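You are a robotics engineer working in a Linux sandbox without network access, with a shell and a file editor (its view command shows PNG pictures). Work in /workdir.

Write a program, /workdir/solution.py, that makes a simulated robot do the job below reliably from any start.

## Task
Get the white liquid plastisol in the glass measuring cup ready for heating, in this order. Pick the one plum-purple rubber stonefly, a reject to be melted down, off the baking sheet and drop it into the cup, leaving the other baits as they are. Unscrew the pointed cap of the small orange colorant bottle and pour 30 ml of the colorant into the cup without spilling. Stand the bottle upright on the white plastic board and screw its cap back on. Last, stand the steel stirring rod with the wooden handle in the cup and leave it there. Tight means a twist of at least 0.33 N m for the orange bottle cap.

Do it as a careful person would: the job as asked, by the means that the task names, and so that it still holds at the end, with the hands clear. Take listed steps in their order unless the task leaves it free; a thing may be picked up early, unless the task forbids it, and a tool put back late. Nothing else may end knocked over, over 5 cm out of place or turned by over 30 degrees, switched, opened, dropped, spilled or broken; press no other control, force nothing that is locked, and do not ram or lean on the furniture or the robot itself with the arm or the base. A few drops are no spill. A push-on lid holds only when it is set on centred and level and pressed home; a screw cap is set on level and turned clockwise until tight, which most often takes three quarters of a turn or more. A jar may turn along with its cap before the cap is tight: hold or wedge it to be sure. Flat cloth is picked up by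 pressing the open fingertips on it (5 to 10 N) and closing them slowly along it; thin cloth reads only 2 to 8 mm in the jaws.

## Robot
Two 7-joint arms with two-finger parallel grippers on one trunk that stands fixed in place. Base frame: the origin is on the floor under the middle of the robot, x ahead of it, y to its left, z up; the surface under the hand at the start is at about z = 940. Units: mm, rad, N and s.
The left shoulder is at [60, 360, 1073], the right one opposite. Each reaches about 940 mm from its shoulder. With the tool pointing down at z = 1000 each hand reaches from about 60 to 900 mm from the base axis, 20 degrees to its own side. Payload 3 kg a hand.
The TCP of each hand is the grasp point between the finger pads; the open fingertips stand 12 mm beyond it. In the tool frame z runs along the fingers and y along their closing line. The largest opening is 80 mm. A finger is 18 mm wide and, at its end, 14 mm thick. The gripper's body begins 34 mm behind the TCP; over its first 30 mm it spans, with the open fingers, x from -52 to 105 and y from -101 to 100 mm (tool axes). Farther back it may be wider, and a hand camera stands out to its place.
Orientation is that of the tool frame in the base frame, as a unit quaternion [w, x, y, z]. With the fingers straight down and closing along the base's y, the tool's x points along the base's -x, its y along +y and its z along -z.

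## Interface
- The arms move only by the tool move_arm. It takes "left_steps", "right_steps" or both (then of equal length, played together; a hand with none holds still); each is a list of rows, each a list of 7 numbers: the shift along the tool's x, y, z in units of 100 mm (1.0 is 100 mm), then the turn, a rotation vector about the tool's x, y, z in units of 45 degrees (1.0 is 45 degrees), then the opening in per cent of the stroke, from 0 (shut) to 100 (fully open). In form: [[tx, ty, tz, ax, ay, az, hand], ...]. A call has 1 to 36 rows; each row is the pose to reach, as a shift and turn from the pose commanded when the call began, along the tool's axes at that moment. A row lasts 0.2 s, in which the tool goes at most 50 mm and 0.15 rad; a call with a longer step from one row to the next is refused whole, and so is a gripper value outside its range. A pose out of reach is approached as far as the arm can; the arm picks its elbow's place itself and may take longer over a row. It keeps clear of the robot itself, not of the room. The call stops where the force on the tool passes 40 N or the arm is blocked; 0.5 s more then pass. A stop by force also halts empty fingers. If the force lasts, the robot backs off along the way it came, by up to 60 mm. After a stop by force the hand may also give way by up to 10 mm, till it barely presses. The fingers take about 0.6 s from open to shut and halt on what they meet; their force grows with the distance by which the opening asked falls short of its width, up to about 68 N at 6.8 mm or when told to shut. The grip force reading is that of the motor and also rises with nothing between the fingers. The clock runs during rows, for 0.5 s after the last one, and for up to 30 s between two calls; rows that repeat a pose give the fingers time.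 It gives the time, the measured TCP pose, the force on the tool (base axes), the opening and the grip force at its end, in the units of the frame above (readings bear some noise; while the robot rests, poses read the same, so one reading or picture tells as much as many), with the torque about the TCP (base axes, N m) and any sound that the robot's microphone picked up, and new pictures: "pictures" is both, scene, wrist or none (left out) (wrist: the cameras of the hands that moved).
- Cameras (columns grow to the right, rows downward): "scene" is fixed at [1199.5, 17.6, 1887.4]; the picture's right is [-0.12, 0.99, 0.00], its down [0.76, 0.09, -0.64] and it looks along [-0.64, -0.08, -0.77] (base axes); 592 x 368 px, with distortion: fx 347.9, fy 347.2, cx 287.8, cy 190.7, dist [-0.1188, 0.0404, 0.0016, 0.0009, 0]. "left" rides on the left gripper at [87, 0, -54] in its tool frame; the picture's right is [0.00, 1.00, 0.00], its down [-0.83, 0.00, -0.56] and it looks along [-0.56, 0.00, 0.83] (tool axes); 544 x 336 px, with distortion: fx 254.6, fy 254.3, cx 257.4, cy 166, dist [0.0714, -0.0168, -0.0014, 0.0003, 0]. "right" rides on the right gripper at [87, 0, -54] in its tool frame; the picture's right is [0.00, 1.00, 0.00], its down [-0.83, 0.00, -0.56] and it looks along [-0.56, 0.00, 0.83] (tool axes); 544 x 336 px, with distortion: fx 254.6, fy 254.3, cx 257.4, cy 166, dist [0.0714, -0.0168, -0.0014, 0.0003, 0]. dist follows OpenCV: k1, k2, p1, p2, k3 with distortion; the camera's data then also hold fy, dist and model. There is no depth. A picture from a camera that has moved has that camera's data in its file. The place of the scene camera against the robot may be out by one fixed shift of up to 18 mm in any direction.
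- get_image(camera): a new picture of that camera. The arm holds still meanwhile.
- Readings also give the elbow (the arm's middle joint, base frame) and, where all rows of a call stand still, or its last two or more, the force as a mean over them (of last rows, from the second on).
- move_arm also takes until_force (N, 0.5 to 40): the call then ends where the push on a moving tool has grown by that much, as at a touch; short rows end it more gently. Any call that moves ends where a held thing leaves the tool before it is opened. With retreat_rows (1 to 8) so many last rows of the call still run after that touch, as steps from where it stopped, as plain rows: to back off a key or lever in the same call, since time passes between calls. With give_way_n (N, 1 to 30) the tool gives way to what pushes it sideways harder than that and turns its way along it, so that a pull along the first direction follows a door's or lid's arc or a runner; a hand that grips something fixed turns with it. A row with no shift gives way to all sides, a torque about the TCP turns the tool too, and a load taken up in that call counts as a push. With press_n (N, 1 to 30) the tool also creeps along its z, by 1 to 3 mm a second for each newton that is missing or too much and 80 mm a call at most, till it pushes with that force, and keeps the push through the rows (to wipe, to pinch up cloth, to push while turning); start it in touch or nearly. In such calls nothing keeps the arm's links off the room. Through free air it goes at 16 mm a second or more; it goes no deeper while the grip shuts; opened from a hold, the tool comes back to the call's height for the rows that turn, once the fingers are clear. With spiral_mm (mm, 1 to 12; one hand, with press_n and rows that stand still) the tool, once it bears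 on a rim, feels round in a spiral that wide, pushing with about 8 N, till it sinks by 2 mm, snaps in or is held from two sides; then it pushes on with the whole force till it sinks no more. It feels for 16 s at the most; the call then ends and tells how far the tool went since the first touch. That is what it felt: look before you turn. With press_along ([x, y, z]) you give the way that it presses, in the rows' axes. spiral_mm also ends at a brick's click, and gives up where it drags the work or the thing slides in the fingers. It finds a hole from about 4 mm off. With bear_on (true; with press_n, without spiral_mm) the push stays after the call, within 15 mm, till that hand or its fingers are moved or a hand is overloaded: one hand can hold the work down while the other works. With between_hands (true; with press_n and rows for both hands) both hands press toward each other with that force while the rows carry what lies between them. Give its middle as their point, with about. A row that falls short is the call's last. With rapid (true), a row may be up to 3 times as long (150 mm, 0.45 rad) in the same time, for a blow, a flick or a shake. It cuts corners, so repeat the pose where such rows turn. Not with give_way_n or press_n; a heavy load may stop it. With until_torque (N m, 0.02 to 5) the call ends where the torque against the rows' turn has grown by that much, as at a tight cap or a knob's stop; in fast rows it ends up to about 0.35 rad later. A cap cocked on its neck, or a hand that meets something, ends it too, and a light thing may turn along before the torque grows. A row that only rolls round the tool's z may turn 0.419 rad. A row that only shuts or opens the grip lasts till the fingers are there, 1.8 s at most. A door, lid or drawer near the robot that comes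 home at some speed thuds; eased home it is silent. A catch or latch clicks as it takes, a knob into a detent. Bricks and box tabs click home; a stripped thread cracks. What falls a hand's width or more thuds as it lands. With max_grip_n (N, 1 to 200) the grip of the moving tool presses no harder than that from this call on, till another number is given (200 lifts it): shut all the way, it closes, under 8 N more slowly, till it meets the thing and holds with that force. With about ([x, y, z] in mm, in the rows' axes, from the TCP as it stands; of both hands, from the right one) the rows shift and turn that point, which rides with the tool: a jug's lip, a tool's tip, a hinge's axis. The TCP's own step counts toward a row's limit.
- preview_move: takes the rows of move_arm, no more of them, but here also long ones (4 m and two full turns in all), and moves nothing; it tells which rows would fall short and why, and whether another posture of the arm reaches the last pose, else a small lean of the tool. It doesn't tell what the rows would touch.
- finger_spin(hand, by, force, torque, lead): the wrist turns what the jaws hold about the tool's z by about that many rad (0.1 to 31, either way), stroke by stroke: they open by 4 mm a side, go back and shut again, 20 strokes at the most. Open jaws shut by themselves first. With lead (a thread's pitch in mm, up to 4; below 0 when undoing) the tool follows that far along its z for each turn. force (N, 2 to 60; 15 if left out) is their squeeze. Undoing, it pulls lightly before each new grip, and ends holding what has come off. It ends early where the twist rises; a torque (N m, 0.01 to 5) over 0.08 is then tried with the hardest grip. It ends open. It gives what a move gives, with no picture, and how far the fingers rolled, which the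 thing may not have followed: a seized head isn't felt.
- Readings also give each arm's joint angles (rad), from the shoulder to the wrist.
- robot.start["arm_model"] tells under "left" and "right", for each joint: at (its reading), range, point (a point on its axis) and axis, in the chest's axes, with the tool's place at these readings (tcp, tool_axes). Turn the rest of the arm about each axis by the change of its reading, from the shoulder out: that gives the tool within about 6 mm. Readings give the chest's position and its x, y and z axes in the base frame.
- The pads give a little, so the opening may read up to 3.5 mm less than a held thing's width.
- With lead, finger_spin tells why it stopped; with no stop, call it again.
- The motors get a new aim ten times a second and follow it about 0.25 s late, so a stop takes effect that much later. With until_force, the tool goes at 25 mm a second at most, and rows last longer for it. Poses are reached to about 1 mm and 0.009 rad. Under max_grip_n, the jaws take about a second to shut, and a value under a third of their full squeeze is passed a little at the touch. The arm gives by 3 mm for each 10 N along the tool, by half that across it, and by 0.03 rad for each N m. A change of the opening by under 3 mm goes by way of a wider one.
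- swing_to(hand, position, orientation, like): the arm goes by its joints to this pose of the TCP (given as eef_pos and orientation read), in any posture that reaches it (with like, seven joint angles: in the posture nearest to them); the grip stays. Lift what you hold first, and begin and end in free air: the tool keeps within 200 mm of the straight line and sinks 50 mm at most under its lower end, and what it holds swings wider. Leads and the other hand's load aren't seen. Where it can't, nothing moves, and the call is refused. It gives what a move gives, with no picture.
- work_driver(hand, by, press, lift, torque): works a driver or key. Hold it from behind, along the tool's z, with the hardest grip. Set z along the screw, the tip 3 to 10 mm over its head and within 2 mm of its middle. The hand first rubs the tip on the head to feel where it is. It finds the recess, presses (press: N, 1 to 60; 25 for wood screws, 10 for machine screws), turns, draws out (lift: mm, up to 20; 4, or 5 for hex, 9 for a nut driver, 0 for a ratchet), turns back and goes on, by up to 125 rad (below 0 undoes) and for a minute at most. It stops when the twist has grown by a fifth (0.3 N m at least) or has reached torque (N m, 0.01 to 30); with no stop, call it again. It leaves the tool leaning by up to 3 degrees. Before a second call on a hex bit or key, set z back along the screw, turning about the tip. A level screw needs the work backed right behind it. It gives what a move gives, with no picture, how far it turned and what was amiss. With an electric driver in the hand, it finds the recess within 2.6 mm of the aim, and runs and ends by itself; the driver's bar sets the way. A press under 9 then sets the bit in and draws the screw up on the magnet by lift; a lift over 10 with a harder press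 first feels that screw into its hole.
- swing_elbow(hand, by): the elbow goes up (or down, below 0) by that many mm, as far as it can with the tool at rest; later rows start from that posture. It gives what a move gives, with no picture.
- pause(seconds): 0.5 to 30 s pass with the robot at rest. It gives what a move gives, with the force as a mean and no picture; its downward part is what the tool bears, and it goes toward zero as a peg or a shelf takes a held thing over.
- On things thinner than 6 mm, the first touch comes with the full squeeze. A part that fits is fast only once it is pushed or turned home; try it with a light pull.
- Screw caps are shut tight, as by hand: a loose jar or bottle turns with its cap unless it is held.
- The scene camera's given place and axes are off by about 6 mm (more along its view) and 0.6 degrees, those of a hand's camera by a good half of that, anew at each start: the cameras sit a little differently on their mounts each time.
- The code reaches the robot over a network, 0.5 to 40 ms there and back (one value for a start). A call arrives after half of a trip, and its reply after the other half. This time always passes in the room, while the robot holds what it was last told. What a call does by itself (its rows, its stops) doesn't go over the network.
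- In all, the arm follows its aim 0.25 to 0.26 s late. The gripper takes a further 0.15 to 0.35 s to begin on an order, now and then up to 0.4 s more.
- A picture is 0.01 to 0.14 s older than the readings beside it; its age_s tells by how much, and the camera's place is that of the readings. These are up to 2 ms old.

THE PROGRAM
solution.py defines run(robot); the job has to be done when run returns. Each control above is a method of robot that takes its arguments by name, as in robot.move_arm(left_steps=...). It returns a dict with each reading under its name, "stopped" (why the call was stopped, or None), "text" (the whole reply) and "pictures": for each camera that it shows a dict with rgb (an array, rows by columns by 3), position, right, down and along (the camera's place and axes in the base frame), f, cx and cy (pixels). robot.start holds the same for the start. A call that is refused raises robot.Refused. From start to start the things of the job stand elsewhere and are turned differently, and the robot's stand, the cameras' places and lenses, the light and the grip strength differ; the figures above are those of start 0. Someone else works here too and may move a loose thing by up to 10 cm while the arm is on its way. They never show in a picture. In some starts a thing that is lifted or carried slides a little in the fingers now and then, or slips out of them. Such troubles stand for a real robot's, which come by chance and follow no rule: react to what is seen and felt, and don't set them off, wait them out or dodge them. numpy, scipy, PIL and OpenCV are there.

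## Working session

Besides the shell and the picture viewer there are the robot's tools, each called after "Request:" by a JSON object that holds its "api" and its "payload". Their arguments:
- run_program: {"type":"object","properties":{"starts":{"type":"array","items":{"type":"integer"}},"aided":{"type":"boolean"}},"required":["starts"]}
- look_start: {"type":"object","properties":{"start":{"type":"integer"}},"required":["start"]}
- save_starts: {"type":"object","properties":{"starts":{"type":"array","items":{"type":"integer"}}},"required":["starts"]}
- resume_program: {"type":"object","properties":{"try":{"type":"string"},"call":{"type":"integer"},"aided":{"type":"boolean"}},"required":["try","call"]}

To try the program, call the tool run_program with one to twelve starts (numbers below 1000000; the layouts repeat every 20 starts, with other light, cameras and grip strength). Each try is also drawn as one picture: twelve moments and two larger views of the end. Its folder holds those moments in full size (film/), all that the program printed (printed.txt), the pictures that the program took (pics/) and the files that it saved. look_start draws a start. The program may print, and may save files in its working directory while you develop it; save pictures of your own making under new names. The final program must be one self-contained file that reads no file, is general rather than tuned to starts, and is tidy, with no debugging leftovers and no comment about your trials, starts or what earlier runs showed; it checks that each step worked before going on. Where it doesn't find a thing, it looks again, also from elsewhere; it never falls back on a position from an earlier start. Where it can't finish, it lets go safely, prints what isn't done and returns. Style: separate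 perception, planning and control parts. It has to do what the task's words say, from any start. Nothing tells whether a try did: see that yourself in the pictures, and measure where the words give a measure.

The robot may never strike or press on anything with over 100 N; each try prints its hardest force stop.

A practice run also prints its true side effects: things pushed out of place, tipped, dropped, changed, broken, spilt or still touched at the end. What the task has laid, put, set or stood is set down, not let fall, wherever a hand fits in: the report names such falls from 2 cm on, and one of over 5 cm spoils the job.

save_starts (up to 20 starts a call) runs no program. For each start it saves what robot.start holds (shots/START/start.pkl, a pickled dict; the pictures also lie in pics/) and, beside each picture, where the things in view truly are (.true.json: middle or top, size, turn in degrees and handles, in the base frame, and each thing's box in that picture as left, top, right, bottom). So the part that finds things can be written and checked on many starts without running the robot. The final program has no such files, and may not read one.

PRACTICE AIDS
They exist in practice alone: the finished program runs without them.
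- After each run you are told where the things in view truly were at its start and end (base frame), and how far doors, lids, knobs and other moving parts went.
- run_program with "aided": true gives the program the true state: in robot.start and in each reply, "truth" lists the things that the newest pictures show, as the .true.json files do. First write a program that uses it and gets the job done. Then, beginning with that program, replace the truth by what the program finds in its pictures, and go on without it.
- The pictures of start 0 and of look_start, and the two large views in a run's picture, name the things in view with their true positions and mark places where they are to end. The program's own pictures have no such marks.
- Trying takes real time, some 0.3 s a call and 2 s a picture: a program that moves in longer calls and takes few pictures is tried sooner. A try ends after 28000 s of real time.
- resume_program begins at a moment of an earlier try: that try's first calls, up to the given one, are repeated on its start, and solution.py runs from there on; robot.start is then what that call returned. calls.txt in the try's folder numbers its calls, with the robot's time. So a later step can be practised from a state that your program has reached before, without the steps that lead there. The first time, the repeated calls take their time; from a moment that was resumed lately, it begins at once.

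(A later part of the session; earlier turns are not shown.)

```bash
cd /workdir && cat src/p4_job.py
```

```text
# Where each camera looks from to search the work top: its place, and the hand's yaw and tilt in degrees.
VIEWPOINTS = {
    "left": [((400, 170, 1330), 0, 25), ((520, 200, 1300), 75, 25), ((600, 230, 1270), 0, 5), ((560, 260, 1290), -80, 20)],
    "right": [((430, -175, 1330), 0, 25), ((500, -230, 1300), 90, 25), ((620, -250, 1310), 0, 5), ((560, -180, 1290), -70, 20)],
}
FLY_OPENING, ROD_OPENING, CAP_OPENING = 26.0, 34.0, 48.0
HANDOVER_Z = TABLE_Z + 195.0
CAP_TORQUE = 0.5


def persist(step, tries=4):
    """Run the step, again after a setback."""
    for attempt in range(tries):
        try:
            return step()
        except Setback as setback:
            if attempt == tries - 1:
                raise
            print(f"Trying again: {setback}.")


class Job:
    """The steps of the job and what is known of the things."""

    def __init__(self, robot):
        self.rig = Rig(robot)
        self.left, self.right = Hand(self.rig, "left"), Hand(self.rig, "right")
        self.cup = self.cup_handle = self.board = self.tub = self.bottle = self.stand = None
        self.survey_views = {}

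    def other(self, hand):
        return self.right if hand is self.left else self.left

    def obstacles(self, with_bottle=True):
        posts = cup_posts(self.cup, self.cup_handle)
        if self.tub is not None:
            posts.append(post(self.tub, TUB_RADIUS, TUB_HEIGHT))
        if with_bottle:
            posts.append(post(self.bottle, BOTTLE_RADIUS, self.bottle[2] - TABLE_Z + BOTTLE_HEIGHT))
        return posts

    # ---- Looking ----

    def search(self, name, find, hands, first=0):
        """What find makes of a view, from one viewpoint after the other till it finds the thing."""
        for hand in hands:
            if len(hands) > 1:
                self.other(hand).park()
            points = VIEWPOINTS[hand.side]
            for place, yaw, tilt in points[first:] + points[:first]:
                found = find(hand.look_from(place, deg(yaw), deg(tilt)))
                if found is not None:
                    return found
        raise Setback(f"{name} is not to be seen")

    def recall(self, name, find, side, order):
        """What find makes of the survey's views, or else of new ones."""
        for index in order:
            found = find(self.survey_views[side][index])
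            if found is not None:
                return found
        return self.search(name, find, (self.left, self.right))

    def survey(self):
        """Calibrate both hand cameras and find the things that the arms must keep clear of."""
        for hand in (self.right, self.left):
            self.other(hand).park()
            hand.opening = 0.0
            views = [hand.look_from(place, deg(yaw), deg(tilt)) for place, yaw, tilt in VIEWPOINTS[hand.side]]
            error = find_mount_error(views)
            hand.mount_error = np.zeros(6) if error is None else error
            for view in views:
                view.correct(hand.mount_error)
            self.survey_views[hand.side] = views
        self.tub = find_tub(self.survey_views["left"][2])
        self.board = self.recall("the board", find_board, "right", (2, 0, 1, 3))
        self.bottle = self.recall("the bottle", find_bottle, "right", (0, 1, 3))
        self.cup = max((find_cup(view) for side in VIEWPOINTS for view in self.survey_views[side][:2]), key=lambda found: found[1])[0]
        self.measure_cup(self.left)

    def measure_cup(self, hand):
        """Find the cup's axis and handle from straight above."""
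        for _ in range(4):
            view = hand.look_down(at_height(self.cup, TABLE_Z + 320))
            axis, quality = find_cup(view, self.cup, 160.0)
            NOTE("cup", axis, quality)
            if quality < 0.9:
                axis = self.search("the cup", clear_cup, (hand,))
            centred, self.cup = quality > 0.9 and apart(axis, self.cup) < 35, axis
            if centred:
                self.cup_handle = find_cup_handle(view, axis)
                return
        raise Setback("the cup is not to be seen from above")

    def cup_is_there(self, view):
        """Whether the view shows the cup where it was last measured."""
        axis, quality = find_cup(view, self.cup, 130.0)
        NOTE("cup there", axis, quality)
        return apart(axis, self.cup) < 10

    # ---- Taking flat things off the table ----

    def pinch(self, hand, grip, force, sounding=0.0):
        """Lower the fingers to the grip, or to the surface within sounding under it, and shut them; returns their gap."""
        hand.reach(grip.moved(16 * UP), speed=90.0)
        if hand.feel(grip.moved(-sounding * UP), force=3.0, speed=9.0):
            NOTE("pinch at", hand.position - grip.position)
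            if hand.position[2] > grip.position[2] + 8:
                raise Setback("the fingers came down on something")
            hand.move(hand.pose.moved(1.2 * UP))
        return hand.grip(0.0, force)

    # ---- The stonefly ----

    def drop_fly(self):
        self.fly = self.recall("the plum stonefly", lambda view: find_fly(view, self.cup), "left", (2, 1, 0, 3))
        persist(self.carry_fly, 6)

    def carry_fly(self):
        hand = self.left
        fly, self.fly = self.fly, None
        hand.rise()
        hand.grip(FLY_OPENING)
        if fly is None:
            fly = self.search("the plum stonefly", lambda view: find_fly(view, self.cup), (hand,), first=2)
        grip = self.hover_over_fly(hand, fly)
        gap = self.pinch(hand, grip, 20.0, sounding=9.0)
        hand.rise()
        view = hand.look()
        NOTE("fly gap", gap, hand.gap)
        if hand.gap < 1.5:
            raise Setback("the stonefly is not in the fingers")
        self.measure_cup(hand)
        over = Pose(at_height(self.cup, TABLE_Z + CUP_HEIGHT + 40), hand.pose.yaw)
        hand.move(over)
        self.cup_is_there(hand.look())
        if hand.gap < 1.5:
            raise Setback("the stonefly has slipped out of the fingers")
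        if hand.feel(over.at(TABLE_Z + CUP_HEIGHT - 22), speed=25.0):
            raise Setback("the hand met the cup")
        hand.grip(FLY_OPENING)
        self.measure_cup(hand)

    def hover_over_fly(self, hand, fly):
        """Bring the open fingers close over the fly, following it if it lies otherwise; returns the grip."""
        clutter = []
        for _ in range(5):
            grip = plan_fly_grip(hand.model, fly, FLY_OPENING, self.obstacles() + clutter)
            if grip is None:
                raise Setback("there is no room to grip the stonefly")
            hover = grip.moved(45 * UP)
            if apart(hand.position, hover.position) > 15 or abs(hand.pose.yaw - hover.yaw) > 0.3:
                hand.rise()
                hand.move(hover.at(TRAVEL_Z))
            hand.move(hover, speed=150.0)
            view = hand.look()
            seen = find_fly(view, self.cup)
            NOTE("fly", fly, seen)
            if seen is None:
                raise Setback("the stonefly is no longer where it was")
            settled = apart(seen.point, fly.point) < 2.5 and abs(np.sin(seen.yaw - fly.yaw)) < 0.2
            fly, clutter = seen, [post(point, 1.0, 12.0) for point in find_clutter(view, seen)]
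            if settled and clearance(hand_balls(grip, FLY_OPENING), self.obstacles() + clutter) > 0:
                return grip.moved(at_height(seen.point - grip.position, 0))
        raise Setback("the stonefly cannot be made out steadily")

    # ---- The bottle ----

    def open_bottle(self):
        self.left.park()
        view = self.right.look_down(self.board.point + [-50, 20, 320])
        self.board = find_board(view) or self.board
        self.stand = plan_stand(self.left.model, self.board, self.obstacles(with_bottle=False))
        NOTE("stand", self.board, self.stand)
        if self.stand is None:
            raise Setback("the cup leaves the arm no room to stand the bottle on the board")
        persist(self.hand_bottle_over)
        persist(self.unscrew, 3)

    def hand_bottle_over(self):
        """The right hand lifts the bottle by its cap, and the left hand takes its body."""
        left, right, hold = self.left, self.right, self.stand.pose.at(HANDOVER_Z)
        crossed = right.model.unwound(hold.yaw - np.pi / 2, hold.position)
        self.take_bottle_by_cap(right)
        offer = Pose(hold.position + (CAP_GRIP - BODY_GRIP) * UP, crossed)
        right.move(right.pose.at(offer.position[2]), speed=120.0)
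        right.look()
        right.reach(offer, speed=160.0)
        right.look()
        left.swing(*plan_level_wait(left.model, self.stand.hand_side))
        left.opening = WIDE_OPEN
        hold = Pose(right.position - (CAP_GRIP - BODY_GRIP) * UP, hold.yaw, hold.tilt)
        left.move(Pose(hold.point([50, 0, -150]), hold.yaw, hold.tilt))
        left.reach(Pose(hold.point([0, 0, -70]), hold.yaw, hold.tilt), speed=120.0)
        NOTE("ready", left.read("joint angles"), left.read("elbow"))
        left.look()
        left.reach(hold, speed=70.0)
        gap = left.grip(0.0)
        NOTE("body gap", gap, left.read("joint angles"))
        if abs(gap - 2 * BOTTLE_RADIUS + 1.5) > 3:
            raise Setback("the left hand has not got the bottle")
        left.look()

    def take_bottle_by_cap(self, hand):
        hand.rise()
        hand.opening = CAP_OPENING
        found = []
        for yaw in deg([190, 10, 190, 10, 100]):
            hover = Pose(self.bottle + (BOTTLE_HEIGHT + 26) * UP, yaw)
            hand.move(hover.at(max(hand.position[2], TRAVEL_Z)), hover)
            base = find_bottle(hand.look(), self.bottle, 130.0)
            NOTE("bottle", base)
            if base is None:
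                base, found = self.search("the bottle", find_bottle, (hand,)), []
            elif apart(base, self.bottle) > 25:
                found = []
            else:
                found.append(base)
            self.bottle = base
            if len(found) > 1 and apart(found[-1], found[-2]) < 9:
                break
        else:
            raise Setback("the bottle cannot be made out steadily")
        self.bottle = np.mean(found[-2:], axis=0)
        grip = Pose(self.bottle + CAP_GRIP * UP, hand.pose.yaw)
        hand.reach(grip.moved(40 * UP), speed=80.0)
        if hand.feel(grip, speed=25.0):
            raise Setback("the fingers came down on the bottle")
        gap = hand.grip(0.0)
        NOTE("cap gap", gap)
        if abs(gap - 23) > 2.5:
            hand.grip(CAP_OPENING)
            raise Setback("the fingers have not got the bottle's cap")
        hand.look()

    def unscrew(self):
        left, right = self.left, self.right
        right.grip(CAP_OPENING - 10)
        right.move(Pose(right.position, right.model.unwound(left.pose.yaw, right.position)))
        account = right.spin(-12.0, 40.0, 1.0)
        NOTE("unscrew", account.split("\n")[-3:], right.position - left.position)
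        if "come off" not in account:
            raise Setback("the cap has not come off")
        right.opening = 0.0
        right.look()
        right.move(right.pose.moved(35 * UP), speed=60.0)
        left.look()
        right.move(Pose(self.board.point + [-90, -130, 290], deg(20)))
        right.look()

    def pour(self):
        hand = self.left
        base, axis = np.array([-BODY_GRIP, 0, 0]), np.array([1.0, 0, 0])
        yaw = hand.model.outward(self.cup) + self.stand.hand_side * deg(100)

        def tipped(pitch):
            return pour_pose(self.cup, yaw, deg(pitch), base, axis)

        hand.move(hand.pose.moved(20 * UP), tipped(20).moved(40 * UP), tipped(45), tipped(60), speed=150.0)
        hand.look()
        hand.reach(tipped(75), speed=80.0, turn_speed=0.3)
        self.cup_is_there(hand.look())
        POUR(self, hand, tipped)
        hand.look()
        hand.move(tipped(60), tipped(45), tipped(20).moved(40 * UP), self.stand.pose.at(HANDOVER_Z), speed=150.0)

    def stand_bottle(self):
        hand, pose = self.left, self.stand.pose
        NOTE("stand", hand.read("joint angles"), hand.read("elbow"))
        hand.look()
        hand.move(pose.moved(22 * UP), speed=90.0)
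        NOTE("room", stand_room(hand.model, pose, hand.model.solve(pose, hand.read("joint angles")), self.board, self.obstacles(False)))
        touched = hand.feel(pose.moved(-15 * UP), speed=15.0)
        NOTE("stood", touched, hand.position - pose.position, hand.read("joint angles"))
        if not touched:
            raise Setback("the bottle has not met the board")
        hand.look()
        hand.release(2 * BOTTLE_RADIUS + 6)
        self.rig.call("pause", seconds=1.0)
        hand.look()
        hand.grip(0.0, 6.0)
        hand.grip(0.0)

    def close_bottle(self):
        left, right = self.left, self.right
        seen = find_standing_bottle(left.look(), at_height(left.position, self.board.point[2]))
        if seen is None:
            raise Setback("the bottle is not between the fingers")
        depth = (seen - left.position) @ left.axes[:, 2]
        self.bottle = at_height(left.position + depth * left.axes[:, 2], self.board.point[2])
        NOTE("standing", self.bottle, depth)
        over = Pose(self.bottle + (BOTTLE_HEIGHT + 20) * UP, right.model.unwound(left.pose.yaw + deg(10), self.bottle))
        right.move(over.moved(40 * UP), over)
        right.look()
        self.seat_cap(over)
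        left.look()
        right.release(32.0)
        right.reach(right.pose.at(self.bottle[2] + CAP_GRIP + 2.5))
        account = right.spin(14.0, 25.0, CAP_TORQUE)
        NOTE("screw", right.position - self.bottle, right.gap)
        left.look()
        right.grip(CAP_OPENING)
        right.move(right.pose.moved(60 * UP), speed=100.0)
        right.park()
        left.release(WIDE_OPEN)
        left.look()
        back = Pose(left.pose.point([0, 0, -12]), left.pose.yaw, left.pose.tilt)
        left.move(back, back.at(TRAVEL_Z + 50), speed=100.0)
        left.move(plan_level_wait(left.model, self.stand.hand_side)[0])
        left.park()

    def seat_cap(self, over):
        """Feel the height of the mouth with the cap held off centre, then feel the cap down over the neck."""
        hand, lowest = self.right, self.bottle[2] + CAP_GRIP - 8
        beside = over.moved(6 * over.axes[:, 1])
        hand.reach(beside.at(self.bottle[2] + CAP_GRIP + 19), speed=60.0)
        if not hand.feel(beside.at(lowest), force=2.0, speed=8.0):
            raise Setback("the cap has not met the bottle")
        mouth = hand.position[2]
        NOTE("mouth", hand.position - self.bottle)
        for x, y in ((0, 0), (4, 0), (-4, 0), (0, 4), (0, -4)):
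            aim = over.moved(over.axes @ [x, y, 0])
            hand.move(hand.pose.at(mouth + 3))
            hand.reach(aim.at(mouth + 3))
            hand.feel(aim.at(lowest), force=2.0, speed=8.0)
            NOTE("cap set", hand.position - self.bottle)
            if hand.position[2] > mouth - 3:
                hand.spiral(force=5.0, width=4.0)
                NOTE("cap seated", hand.position - self.bottle)
            if hand.position[2] < mouth - 3:
                return
        raise Setback("the cap does not go over the neck")

    # ---- The rod ----

    def stand_rod(self):
        persist(self.carry_rod, 5)

    def carry_rod(self):
        rod = self.search("the rod", clear_rod, (self.left,))
        plan = plan_rod([self.left.model, self.right.model], rod, ROD_OPENING, self.cup, self.cup_handle, self.obstacles())
        NOTE("rod", rod, plan)
        if plan is None:
            rod = self.shift_rod(rod)
            plan = plan_rod([self.left.model, self.right.model], rod, ROD_OPENING, self.cup, self.cup_handle, self.obstacles())
            NOTE("rod", rod, plan)
        if plan is None:
            raise Setback("there is no room to grip the rod's handle")
        hand = self.left if plan.side == "left" else self.right
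        self.other(hand).park()
        rod, grip = self.hover_over_rod(hand, rod, plan.grip)
        gap = self.pinch(hand, grip, 200.0)
        NOTE("rod gap", gap)
        if not 12 < gap < 22:
            hand.grip(ROD_OPENING)
            raise Setback("the fingers have not got the rod's handle")
        tip = (at_height(rod.point + ROD_STEEL * heading(rod.yaw), TABLE_Z + 4) - hand.position) @ hand.axes
        butt = (at_height(rod.point - ROD_HANDLE * heading(rod.yaw), TABLE_Z + ROD_AXIS_HEIGHT) - hand.position) @ hand.axes
        hand.look()
        hand.rise(TRAVEL_Z + 60)
        hand.look()
        high, above, inside, leaning = rod_path(self.cup, plan.yaw, tip, (butt - tip) / np.linalg.norm(butt - tip))
        hand.move(Pose(at_height(high.position, TRAVEL_Z + 110), plan.yaw), high)
        hand.move(above, speed=100.0)
        hand.look()
        hand.move(inside, speed=80.0)
        hand.feel(leaning, leaning.moved(-25 * UP), force=2.0)
        NOTE("rod down", hand.position - leaning.position)
        hand.look()
        hand.grip(ROD_OPENING)
        self.rig.call("pause", seconds=1.0)
        hand.move(Pose(hand.pose.point([0, 0, -70]), hand.pose.yaw, hand.pose.tilt), speed=90.0)
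        hand.look()
        hand.move(Pose(hand.position + 110 * UP, plan.yaw, deg(25)), slack=40.0)
        hand.look_down(at_height(self.cup, TABLE_Z + 420))
        hand.park()

    def hover_over_rod(self, hand, rod, grip):
        """Bring the open fingers close over the grip and look again; returns the rod and the grip as they now are."""
        hand.rise()
        hand.opening = ROD_OPENING
        hand.move(grip.at(TRAVEL_Z))
        hand.move(grip.moved(60 * UP), speed=150.0)
        seen, quality = find_rod(hand.look(), rod.point, 30.0)
        NOTE("rod close", seen, quality)
        turn = wrap(seen.yaw - rod.yaw)
        if quality < 1.5 or apart(seen.point, rod.point) > 14 or abs(turn) > 0.12:
            raise Setback("the rod is no longer where it was")
        offset = turned(turn * UP) @ (grip.position - rod.point)
        return seen, Pose(seen.point + offset, grip.yaw + turn, grip.tilt)

    def shift_rod(self, rod):
        """Take the rod by its steel and lay it where its handle can be gripped."""
        hand = self.left
        view = hand.look_down(at_height(0.8 * self.cup + 0.2 * self.board.point, TABLE_Z + 380))
        plan = plan_rod_shift(hand.model, rod, FLY_OPENING, self.obstacles(), find_free_table(view))
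        NOTE("shift", plan)
        if plan is None:
            raise Setback("there is no free place to lay the rod")
        grip, place, laid = plan
        hand.rise()
        hand.opening = ROD_OPENING
        hand.move(grip.at(TRAVEL_Z))
        hand.look()
        gap = self.pinch(hand, grip, 200.0)
        NOTE("steel gap", gap)
        if gap < 3:
            raise Setback("the fingers have not got the rod")
        height = hand.position[2]
        hand.rise()
        hand.move(place.at(TRAVEL_Z), place.at(height + 25), speed=160.0)
        hand.look()
        hand.feel(place.at(height - 4), force=2.5)
        hand.grip(ROD_OPENING)
        hand.rise()
        return laid


def clear_cup(view):
    axis, quality = find_cup(view)
    return axis if quality > 0.9 else None


def clear_rod(view):
    rod, quality = find_rod(view)
    NOTE("rod?", rod, quality)
    return rod if quality > 1.9 else None


def run(robot):
    job = Job(robot)
    steps = [("finding the things", job.survey),
             ("dropping the stonefly into the cup", job.drop_fly),
             ("unscrewing the cap", job.open_bottle),
             ("pouring the colorant", job.pour),
             ("standing the bottle on the board", job.stand_bottle),
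             ("screwing the cap on", job.close_bottle),
             ("standing the rod in the cup", job.stand_rod)]
    for index, (name, step) in enumerate(steps):
        try:
            step()
        except Setback as setback:
            print(f"Not done: {'; '.join(name for name, _ in steps[index:])}. Reason: {setback}.")
            return
    print("Done.")
```

```bash
cd /workdir && cat src/p2_plan.py
```

```text
# ========================================= Planning =========================================

TRAVEL_Z = TABLE_Z + 195.0      # a hand that points down clears all things from this height on
BODY_GRIP, CAP_GRIP = 57.0, 131.0       # where the bottle is held, above its base


@dataclass
class Pose:
    """A pose of the TCP. At yaw 0 and tilt 0 the fingers point down and close along y; tilt raises the camera."""
    position: np.ndarray
    yaw: float
    tilt: float = 0.0

    @property
    def axes(self):
        return turned([0, 0, self.yaw]) @ np.diag([-1.0, 1.0, -1.0]) @ turned([0, self.tilt, 0])

    @classmethod
    def placing(cls, in_tool, point, yaw, tilt):
        """The pose that brings a point which rides with the tool to the given point."""
        return cls(point - cls(point, yaw, tilt).axes @ in_tool, yaw, tilt)

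    def point(self, in_tool):
        return self.position + np.asarray(in_tool, float) @ self.axes.T

    def moved(self, shift):
        return Pose(self.position + shift, self.yaw, self.tilt)

    def at(self, z):
        return Pose(at_height(self.position, z), self.yaw, self.tilt)

    def towards(self, other, share):
        return Pose(self.position + share * (other.position - self.position),
                    self.yaw + share * (other.yaw - self.yaw), self.tilt + share * (other.tilt - self.tilt))


def camera_pose(place, yaw, tilt):
    return Pose.placing(CAMERA_IN_TOOL, np.asarray(place, float), yaw, tilt)


class ArmModel:
    """Kinematics and rough shape of one arm."""

    def __init__(self, start, side):
        model, chest = start["arm_model"][side], np.array(start["chest position"], float)
        self.side, self.mirror = side, 1 if side == "left" else -1
        self.zero = np.array(model["at"], float)
        self.low, self.high = np.array(model["range"], float).T
        self.points, self.tcp = np.array(model["point"]) + chest, np.array(model["tcp"]) + chest
        self.directions = np.array(model["axis"]) / np.linalg.norm(model["axis"], axis=1, keepdims=True)
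        self.tool_axes = np.array(model["tool_axes"], float).T

    def outward(self, point):
        """The bearing of a point from the shoulder."""
        return bearing(point - self.points[0])

    def unwound(self, yaw, point):
        """The same yaw, by whole turns nearest to the middle of the wrist's range."""
        middle = self.outward(point) + self.mirror * (self.low[6] + self.high[6]) / 2
        return middle + wrap(yaw - middle)

    def chain(self, joints):
        """TCP, tool axes, and a point and the direction of each joint's axis."""
        turn, shift, points, directions = np.eye(3), np.zeros(3), [], []
        for point, direction, angle in zip(self.points, self.directions, joints - self.zero):
            points.append(turn @ point + shift)
            directions.append(turn @ direction)
            step = cv2.Rodrigues(directions[-1] * angle)[0]
            turn, shift = step @ turn, step @ (shift - points[-1]) + points[-1]
        return turn @ self.tcp + shift, turn @ self.tool_axes, np.array(points), np.array(directions)

    def solve(self, pose, joints=None, margin=0.08):
        """Joint angles for the pose, near the given ones or else with the elbow up; None if out of reach."""
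        if joints is None:
            outward = self.outward(pose.position)
            joints = [-self.mirror * outward, 0.3, 0.0, 1.6, 0.0, 1.4, self.mirror * (pose.yaw - outward)]
        joints, axes = np.clip(joints, self.low + margin, self.high - margin), pose.axes
        for _ in range(40):
            tcp, tool_axes, points, directions = self.chain(joints)
            error = np.r_[(pose.position - tcp) / 300, cv2.Rodrigues(axes @ tool_axes.T)[0].ravel()]
            if np.abs(error).max() < 1e-3:
                return joints
            jacobian = np.vstack([np.cross(directions, tcp - points).T / 300, directions.T])
            step = jacobian.T @ np.linalg.solve(jacobian @ jacobian.T + 1e-3 * np.eye(6), error)
            joints = np.clip(joints + step * min(1.0, 0.4 / np.abs(step).max()), self.low + margin, self.high - margin)
        return None

    def reaches(self, poses, joints=None):
        """Whether the arm can pass through the poses one after the other."""
        for pose in poses:
            joints = self.solve(pose, joints)
            if joints is None:
                return False
        return True

    def link_balls(self, joints):
        """Balls (x, y, z, radius) that cover wrist and forearm."""
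        _, _, points, directions = self.chain(joints)
        wrist, side, back = points[4], -self.mirror * directions[5], self.mirror * directions[4]
        balls = [((wrist + points[6]) / 2, 50), (points[3], 75)]
        balls += [(wrist + out * side + length * back, radius) for out, length, radius in (
            (0, 0, 56), (80, 0, 56), (88, 55, 40), (80, 110, 36), (45, 165, 48), (0, 215, 58), (0, 270, 58), (0, 330, 60))]
        return np.array([[*centre, radius] for centre, radius in balls])


def hand_balls(pose, gap):
    """Balls (x, y, z, radius) that cover fingers, gripper body, camera and last link."""
    balls = [(0, side * (gap / 2 + y), z, radius) for side in (-1, 1) for y, z, radius in ((7, 4, 9), (9, -8, 11), (14, -22, 13))]
    balls += [(x, y, z, 16) for x in (-13, 13) for y in np.linspace(-86, 86, 11) for z in (-50, -68, -86)]
    balls += [(-33, 0, -54, 22), (87, 0, -58, 24), (55, 0, -75, 14), (0, -62, -122, 28), (0, 70, -112, 24)]
    balls += [(0, 0, z, 44) for z in (-135, -170, -205, -245)]
    balls = np.array(balls, float)
    return np.c_[pose.point(balls[:, :3]), balls[:, 3]]


def post(point, radius, height):
    """An obstacle: an upright cylinder on the table."""
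    return [point[0], point[1], radius, TABLE_Z + height]


def cup_posts(axis, handle):
    return [post(axis + distance * heading(handle), radius, CUP_HEIGHT)
            for distance, radius in ((0, 56), (-42, 24), (62, 10), (75, 10), (88, 10))]


def clearance(balls, posts):
    posts = np.array(posts, float).reshape(-1, 1, 4)
    beside = np.linalg.norm(balls[:, :2] - posts[..., :2], axis=2) - posts[..., 2]
    above = balls[:, 2] - posts[..., 3]
    gaps = np.hypot(np.maximum(beside, 0), np.maximum(above, 0)) + np.minimum(np.maximum(beside, above), 0)
    return float(np.min(gaps - balls[:, 3], initial=np.inf))


def plan_look_down(model, place, yaw):
    """Yaw and tilt, near the given yaw, with which the camera looks down from the place and the arm is not stretched."""
    def cost(way):
        joints = model.solve(camera_pose(place, *way))
        return np.inf if joints is None else abs(way[0] - yaw) - 6 * min(joints[3], 1.1) - 4 * way[1]

    yaws = model.outward(place) + model.mirror * deg(np.arange(-150, 91, 30))
    return min(product(yaws, deg([25, 10])), key=cost)


def plan_fly_grip(model, fly, gap, posts):
    """The pose for gripping the fly across its body that stays clearest of the obstacles, or None."""
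    options = []
    for flip, skew, tilt in product((0, np.pi), deg([0, -10, 10, -20, 20, -32, 32]), deg([0, 15, -15])):
        pose = Pose(at_height(fly.point, TABLE_Z + 17), model.unwound(fly.yaw + flip + skew, fly.point), tilt)
        room = clearance(hand_balls(pose, gap), posts)
        twist = abs(pose.yaw - model.outward(fly.point))
        options.append((min(room, 10) - 14 * abs(skew) - 20 * abs(tilt) - 0.5 * twist, room, pose))
    for _, room, pose in sorted(options, key=lambda option: -option[0]):
        if room > 0 and model.reaches([pose.at(TRAVEL_Z), pose]):
            return pose
    return None


@dataclass
class Stand:
    """Where on the board the bottle is stood: the left hand's level pose and its joint angles."""
    pose: Pose
    joints: np.ndarray

    @property
    def hand_side(self):
        """+1 or -1: the side to which the wrist is flipped, which it keeps while it holds the bottle."""
        return np.sign(self.joints[4])


def board_directions(left, board):
    """Along the board toward the left shoulder, and across it toward the baking sheet."""
    toward = heading(board.yaw) * np.sign(heading(board.yaw) @ (left.points[0] - board.point))
    return toward, np.cross(toward, UP)


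def stand_room(left, pose, joints, board, posts):
    """How far the left arm stays from the obstacles, the board and the sheet's rim when it holds the bottle there."""
    hand, links = hand_balls(pose, 80), left.link_balls(joints)
    low = np.vstack([hand[(hand[:, :3] - pose.position) @ pose.axes[:, 2] < -100], links])
    beside = np.maximum(BOARD_WIDTH / 2 + 5 - (low[:, :3] - board.point) @ board_directions(left, board)[1], 0)
    to_rim = np.hypot(beside, low[:, 2] - TABLE_Z - SHEET_RIM) - low[:, 3] - 3
    to_board = links[:, 2] - links[:, 3] - board.point[2]
    return min(clearance(np.vstack([hand, links]), posts), to_rim.min(), to_board.min())


def plan_stand(left, board, posts):
    """A place on the board and a posture in which the left hand holds the bottle there, clear of all else; or None."""
    toward, inward = board_directions(left, board)
    best, most = None, -np.inf
    for hand_side, along, across, swing in product((1, -1), (95, 60, 30), (-65, -35, 0, 35), deg(np.arange(10, 61, 5))):
        spot = board.point + along * toward + across * inward
        outward = left.outward(spot)
        pose = Pose(spot + BODY_GRIP * UP, outward + hand_side * (np.pi - swing), np.pi / 2)
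        if clearance(hand_balls(pose, 80), posts) < 0:
            continue
        joints = left.solve(pose, [-outward, 0.9, 0.0, 1.1, 2.4 * hand_side, 0.6, 0.5 * hand_side], 0.15)
        if joints is None or joints[3] < 0.75:
            continue
        room = stand_room(left, pose, joints, board, posts)
        worth = min(room, 35) + 25 * min(joints[3], 1.2) + 3 * hand_side - 0.08 * abs(across) + 0.02 * along
        if room > 0 and worth > most:
            best, most = Stand(pose, joints), worth
    return best


def plan_level_wait(left, hand_side):
    """A pose high over the table, and its joint angles, in which the left hand is already level."""
    place = np.array([640.0, 150.0, TABLE_Z + 330])
    pose = Pose(place, left.outward(place) + hand_side * deg(145), np.pi / 2)
    return pose, left.solve(pose, [-left.outward(place), 0.4, 0.0, 1.6, 2.4 * hand_side, 0.6, 0.5 * hand_side])


def pour_pose(cup, yaw, pitch, base, axis):
    """The pose that has the held bottle (base, axis in tool axes) tipped by pitch, its lip over the cup's middle."""
    tilt = np.pi / 2 - pitch + np.arctan2(axis[2], axis[0])
    lip = base + MOUTH_HEIGHT * axis + MOUTH_RADIUS * np.cross(axis, [0, 1, 0])
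    pose = Pose.placing(lip, cup, yaw, tilt)
    lowest = min(pose.point(base + height * axis)[2] for height in (0, 100)) - BOTTLE_RADIUS * np.sin(pitch)
    return pose.moved((TABLE_Z + CUP_HEIGHT + 20 - lowest) * UP)


def ball_gap(balls, others):
    return float(np.min(np.linalg.norm(balls[:, None, :3] - others[:, :3], axis=2) - balls[:, 3:] - others[:, 3]))


def plan_gauge(right, cup, handle, posts, left_balls):
    """A pose in which the right camera sees the liquid from the side while the left hand pours, or None."""
    best, most = None, -np.inf
    for side, distance in product(deg(np.arange(-130, 21, 10)), (200, 230)):
        place = cup + distance * heading(side) + (LIQUID_HEIGHT + 75) * UP
        pose = camera_pose(place, right.unwound(side + np.pi, place), deg(-35))
        joints = right.solve(pose)
        if joints is None or joints[3] > 2.55 or joints[5] < 0.6:
            continue
        balls = np.vstack([hand_balls(pose, 24), hand_balls(pose.moved(100 * UP), 24), right.link_balls(joints)])
        room = min(clearance(balls, posts), ball_gap(balls, left_balls) - 15)
        worth = min(room, 20) + 30 * min(abs(wrap(side - handle)), deg(50)) - 0.2 * distance - 3 * abs(side - deg(-60))
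        if room > 5 and worth > most:
            best, most = pose, worth
    return best


@dataclass
class RodPlan:
    """Which hand takes the rod, how it grips it, and its yaw over the cup."""
    side: str
    grip: Pose
    yaw: float


def rod_pose(tip_in_tool, rod_in_tool, tip, yaw, lean):
    """The pose that has the held rod's tip at the given point, leaning away from the hand."""
    return Pose.placing(tip_in_tool, tip, yaw, np.pi / 2 - lean + np.arctan2(rod_in_tool[2], rod_in_tool[0]))


def rod_path(cup, yaw, tip_in_tool, rod_in_tool):
    """Poses of the held rod: high over the cup, just over it, deep in it, and leaning near the rim."""
    near = heading(yaw)
    return [rod_pose(tip_in_tool, rod_in_tool, cup + offset * near + height * UP, yaw, deg(lean)) for offset, height, lean in (
        (0, CUP_HEIGHT + 45, 25), (0, CUP_HEIGHT + 10, 15), (14, CUP_FLOOR + 30, 18), (24, CUP_FLOOR + 12, 31))]


def plan_rod(models, rod, gap, cup, handle, posts):
    """The clearest way to take the rod by its handle and bring it into the cup, or None."""
    options = []
    for model, back, tilt in product(models, (42, 32, 52, 60, 22), deg([8, 0, 15, 22])):
        point = at_height(rod.point - back * heading(rod.yaw), TABLE_Z + 15)
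        grip = Pose(point, model.unwound(rod.yaw, point), -tilt)
        room = min(clearance(hand_balls(grip.moved(lift * UP), gap), posts) for lift in (0, 25, 50, 75))
        worth = min(room, 15) - 0.15 * abs(back - 42) - 10 * abs(tilt - deg(8)) + 3 * model.mirror
        options.append((worth, room, model, grip))
    for _, room, model, grip in sorted(options, key=lambda option: -option[0]):
        if room < 0 or not model.reaches([grip.at(TRAVEL_Z), grip]):
            continue
        tip = (rod.point + ROD_STEEL * heading(rod.yaw) - grip.position) @ grip.axes
        for swing in deg([95, 80, 110, 60, 45]):
            yaw = model.outward(cup) + model.mirror * swing
            path = rod_path(cup, yaw, tip, -heading(rod.yaw) @ grip.axes)
            if abs(wrap(yaw - handle)) > deg(24) and model.reaches([Pose(path[0].position, yaw)] + path):
                return RodPlan(model.side, grip, yaw)
    return None


def plan_rod_shift(model, rod, gap, posts, free_table):
    """For a rod whose handle lies too near the cup: (grip on the steel, pose to lay it down, how it then lies), or None."""
    def grip_on(lying, ahead, flip=0.0):
        point = at_height(lying.point + ahead * heading(lying.yaw), TABLE_Z + 15)
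        return Pose(point, model.unwound(lying.yaw + flip, point))

    def room(pose):
        return clearance(hand_balls(pose, gap), posts)

    ahead, flip = max(product(range(20, 136, 15), (0.0, np.pi)),
                      key=lambda way: min(room(grip_on(rod, *way)), 15) - 0.02 * abs(way[0] - 60) - 0.1 * way[1])
    grip = grip_on(rod, ahead, flip)
    if room(grip) < 0:
        return None
    options = []
    for yaw in deg(np.arange(-180, 180, 20)):
        joints = level_grid(rod.point, 420.0, 20.0).reshape(-1, 3)
        line = np.arange(-ROD_HANDLE, ROD_STEEL + 1, 10.0)[:, None] * heading(yaw)
        margins = free_table(joints[:, None] + line).min(axis=1)
        for joint, margin in zip(joints[margins > 12], margins[margins > 12]):
            laid = Lying(joint, yaw)
            place = grip_on(laid, ahead, flip)
            least = min(margin, room(place), room(grip_on(laid, -42)))
            options.append((min(least, 30) - 3 * abs(place.yaw - grip.yaw) - 0.02 * apart(joint, rod.point), least, place, laid))
    for _, least, place, laid in sorted(options, key=lambda option: -option[0])[:40]:
        if least > 5 and all(model.reaches([pose.at(TRAVEL_Z), pose]) for pose in (place, grip_on(laid, -42))):
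            return grip, place, laid
    return None
```

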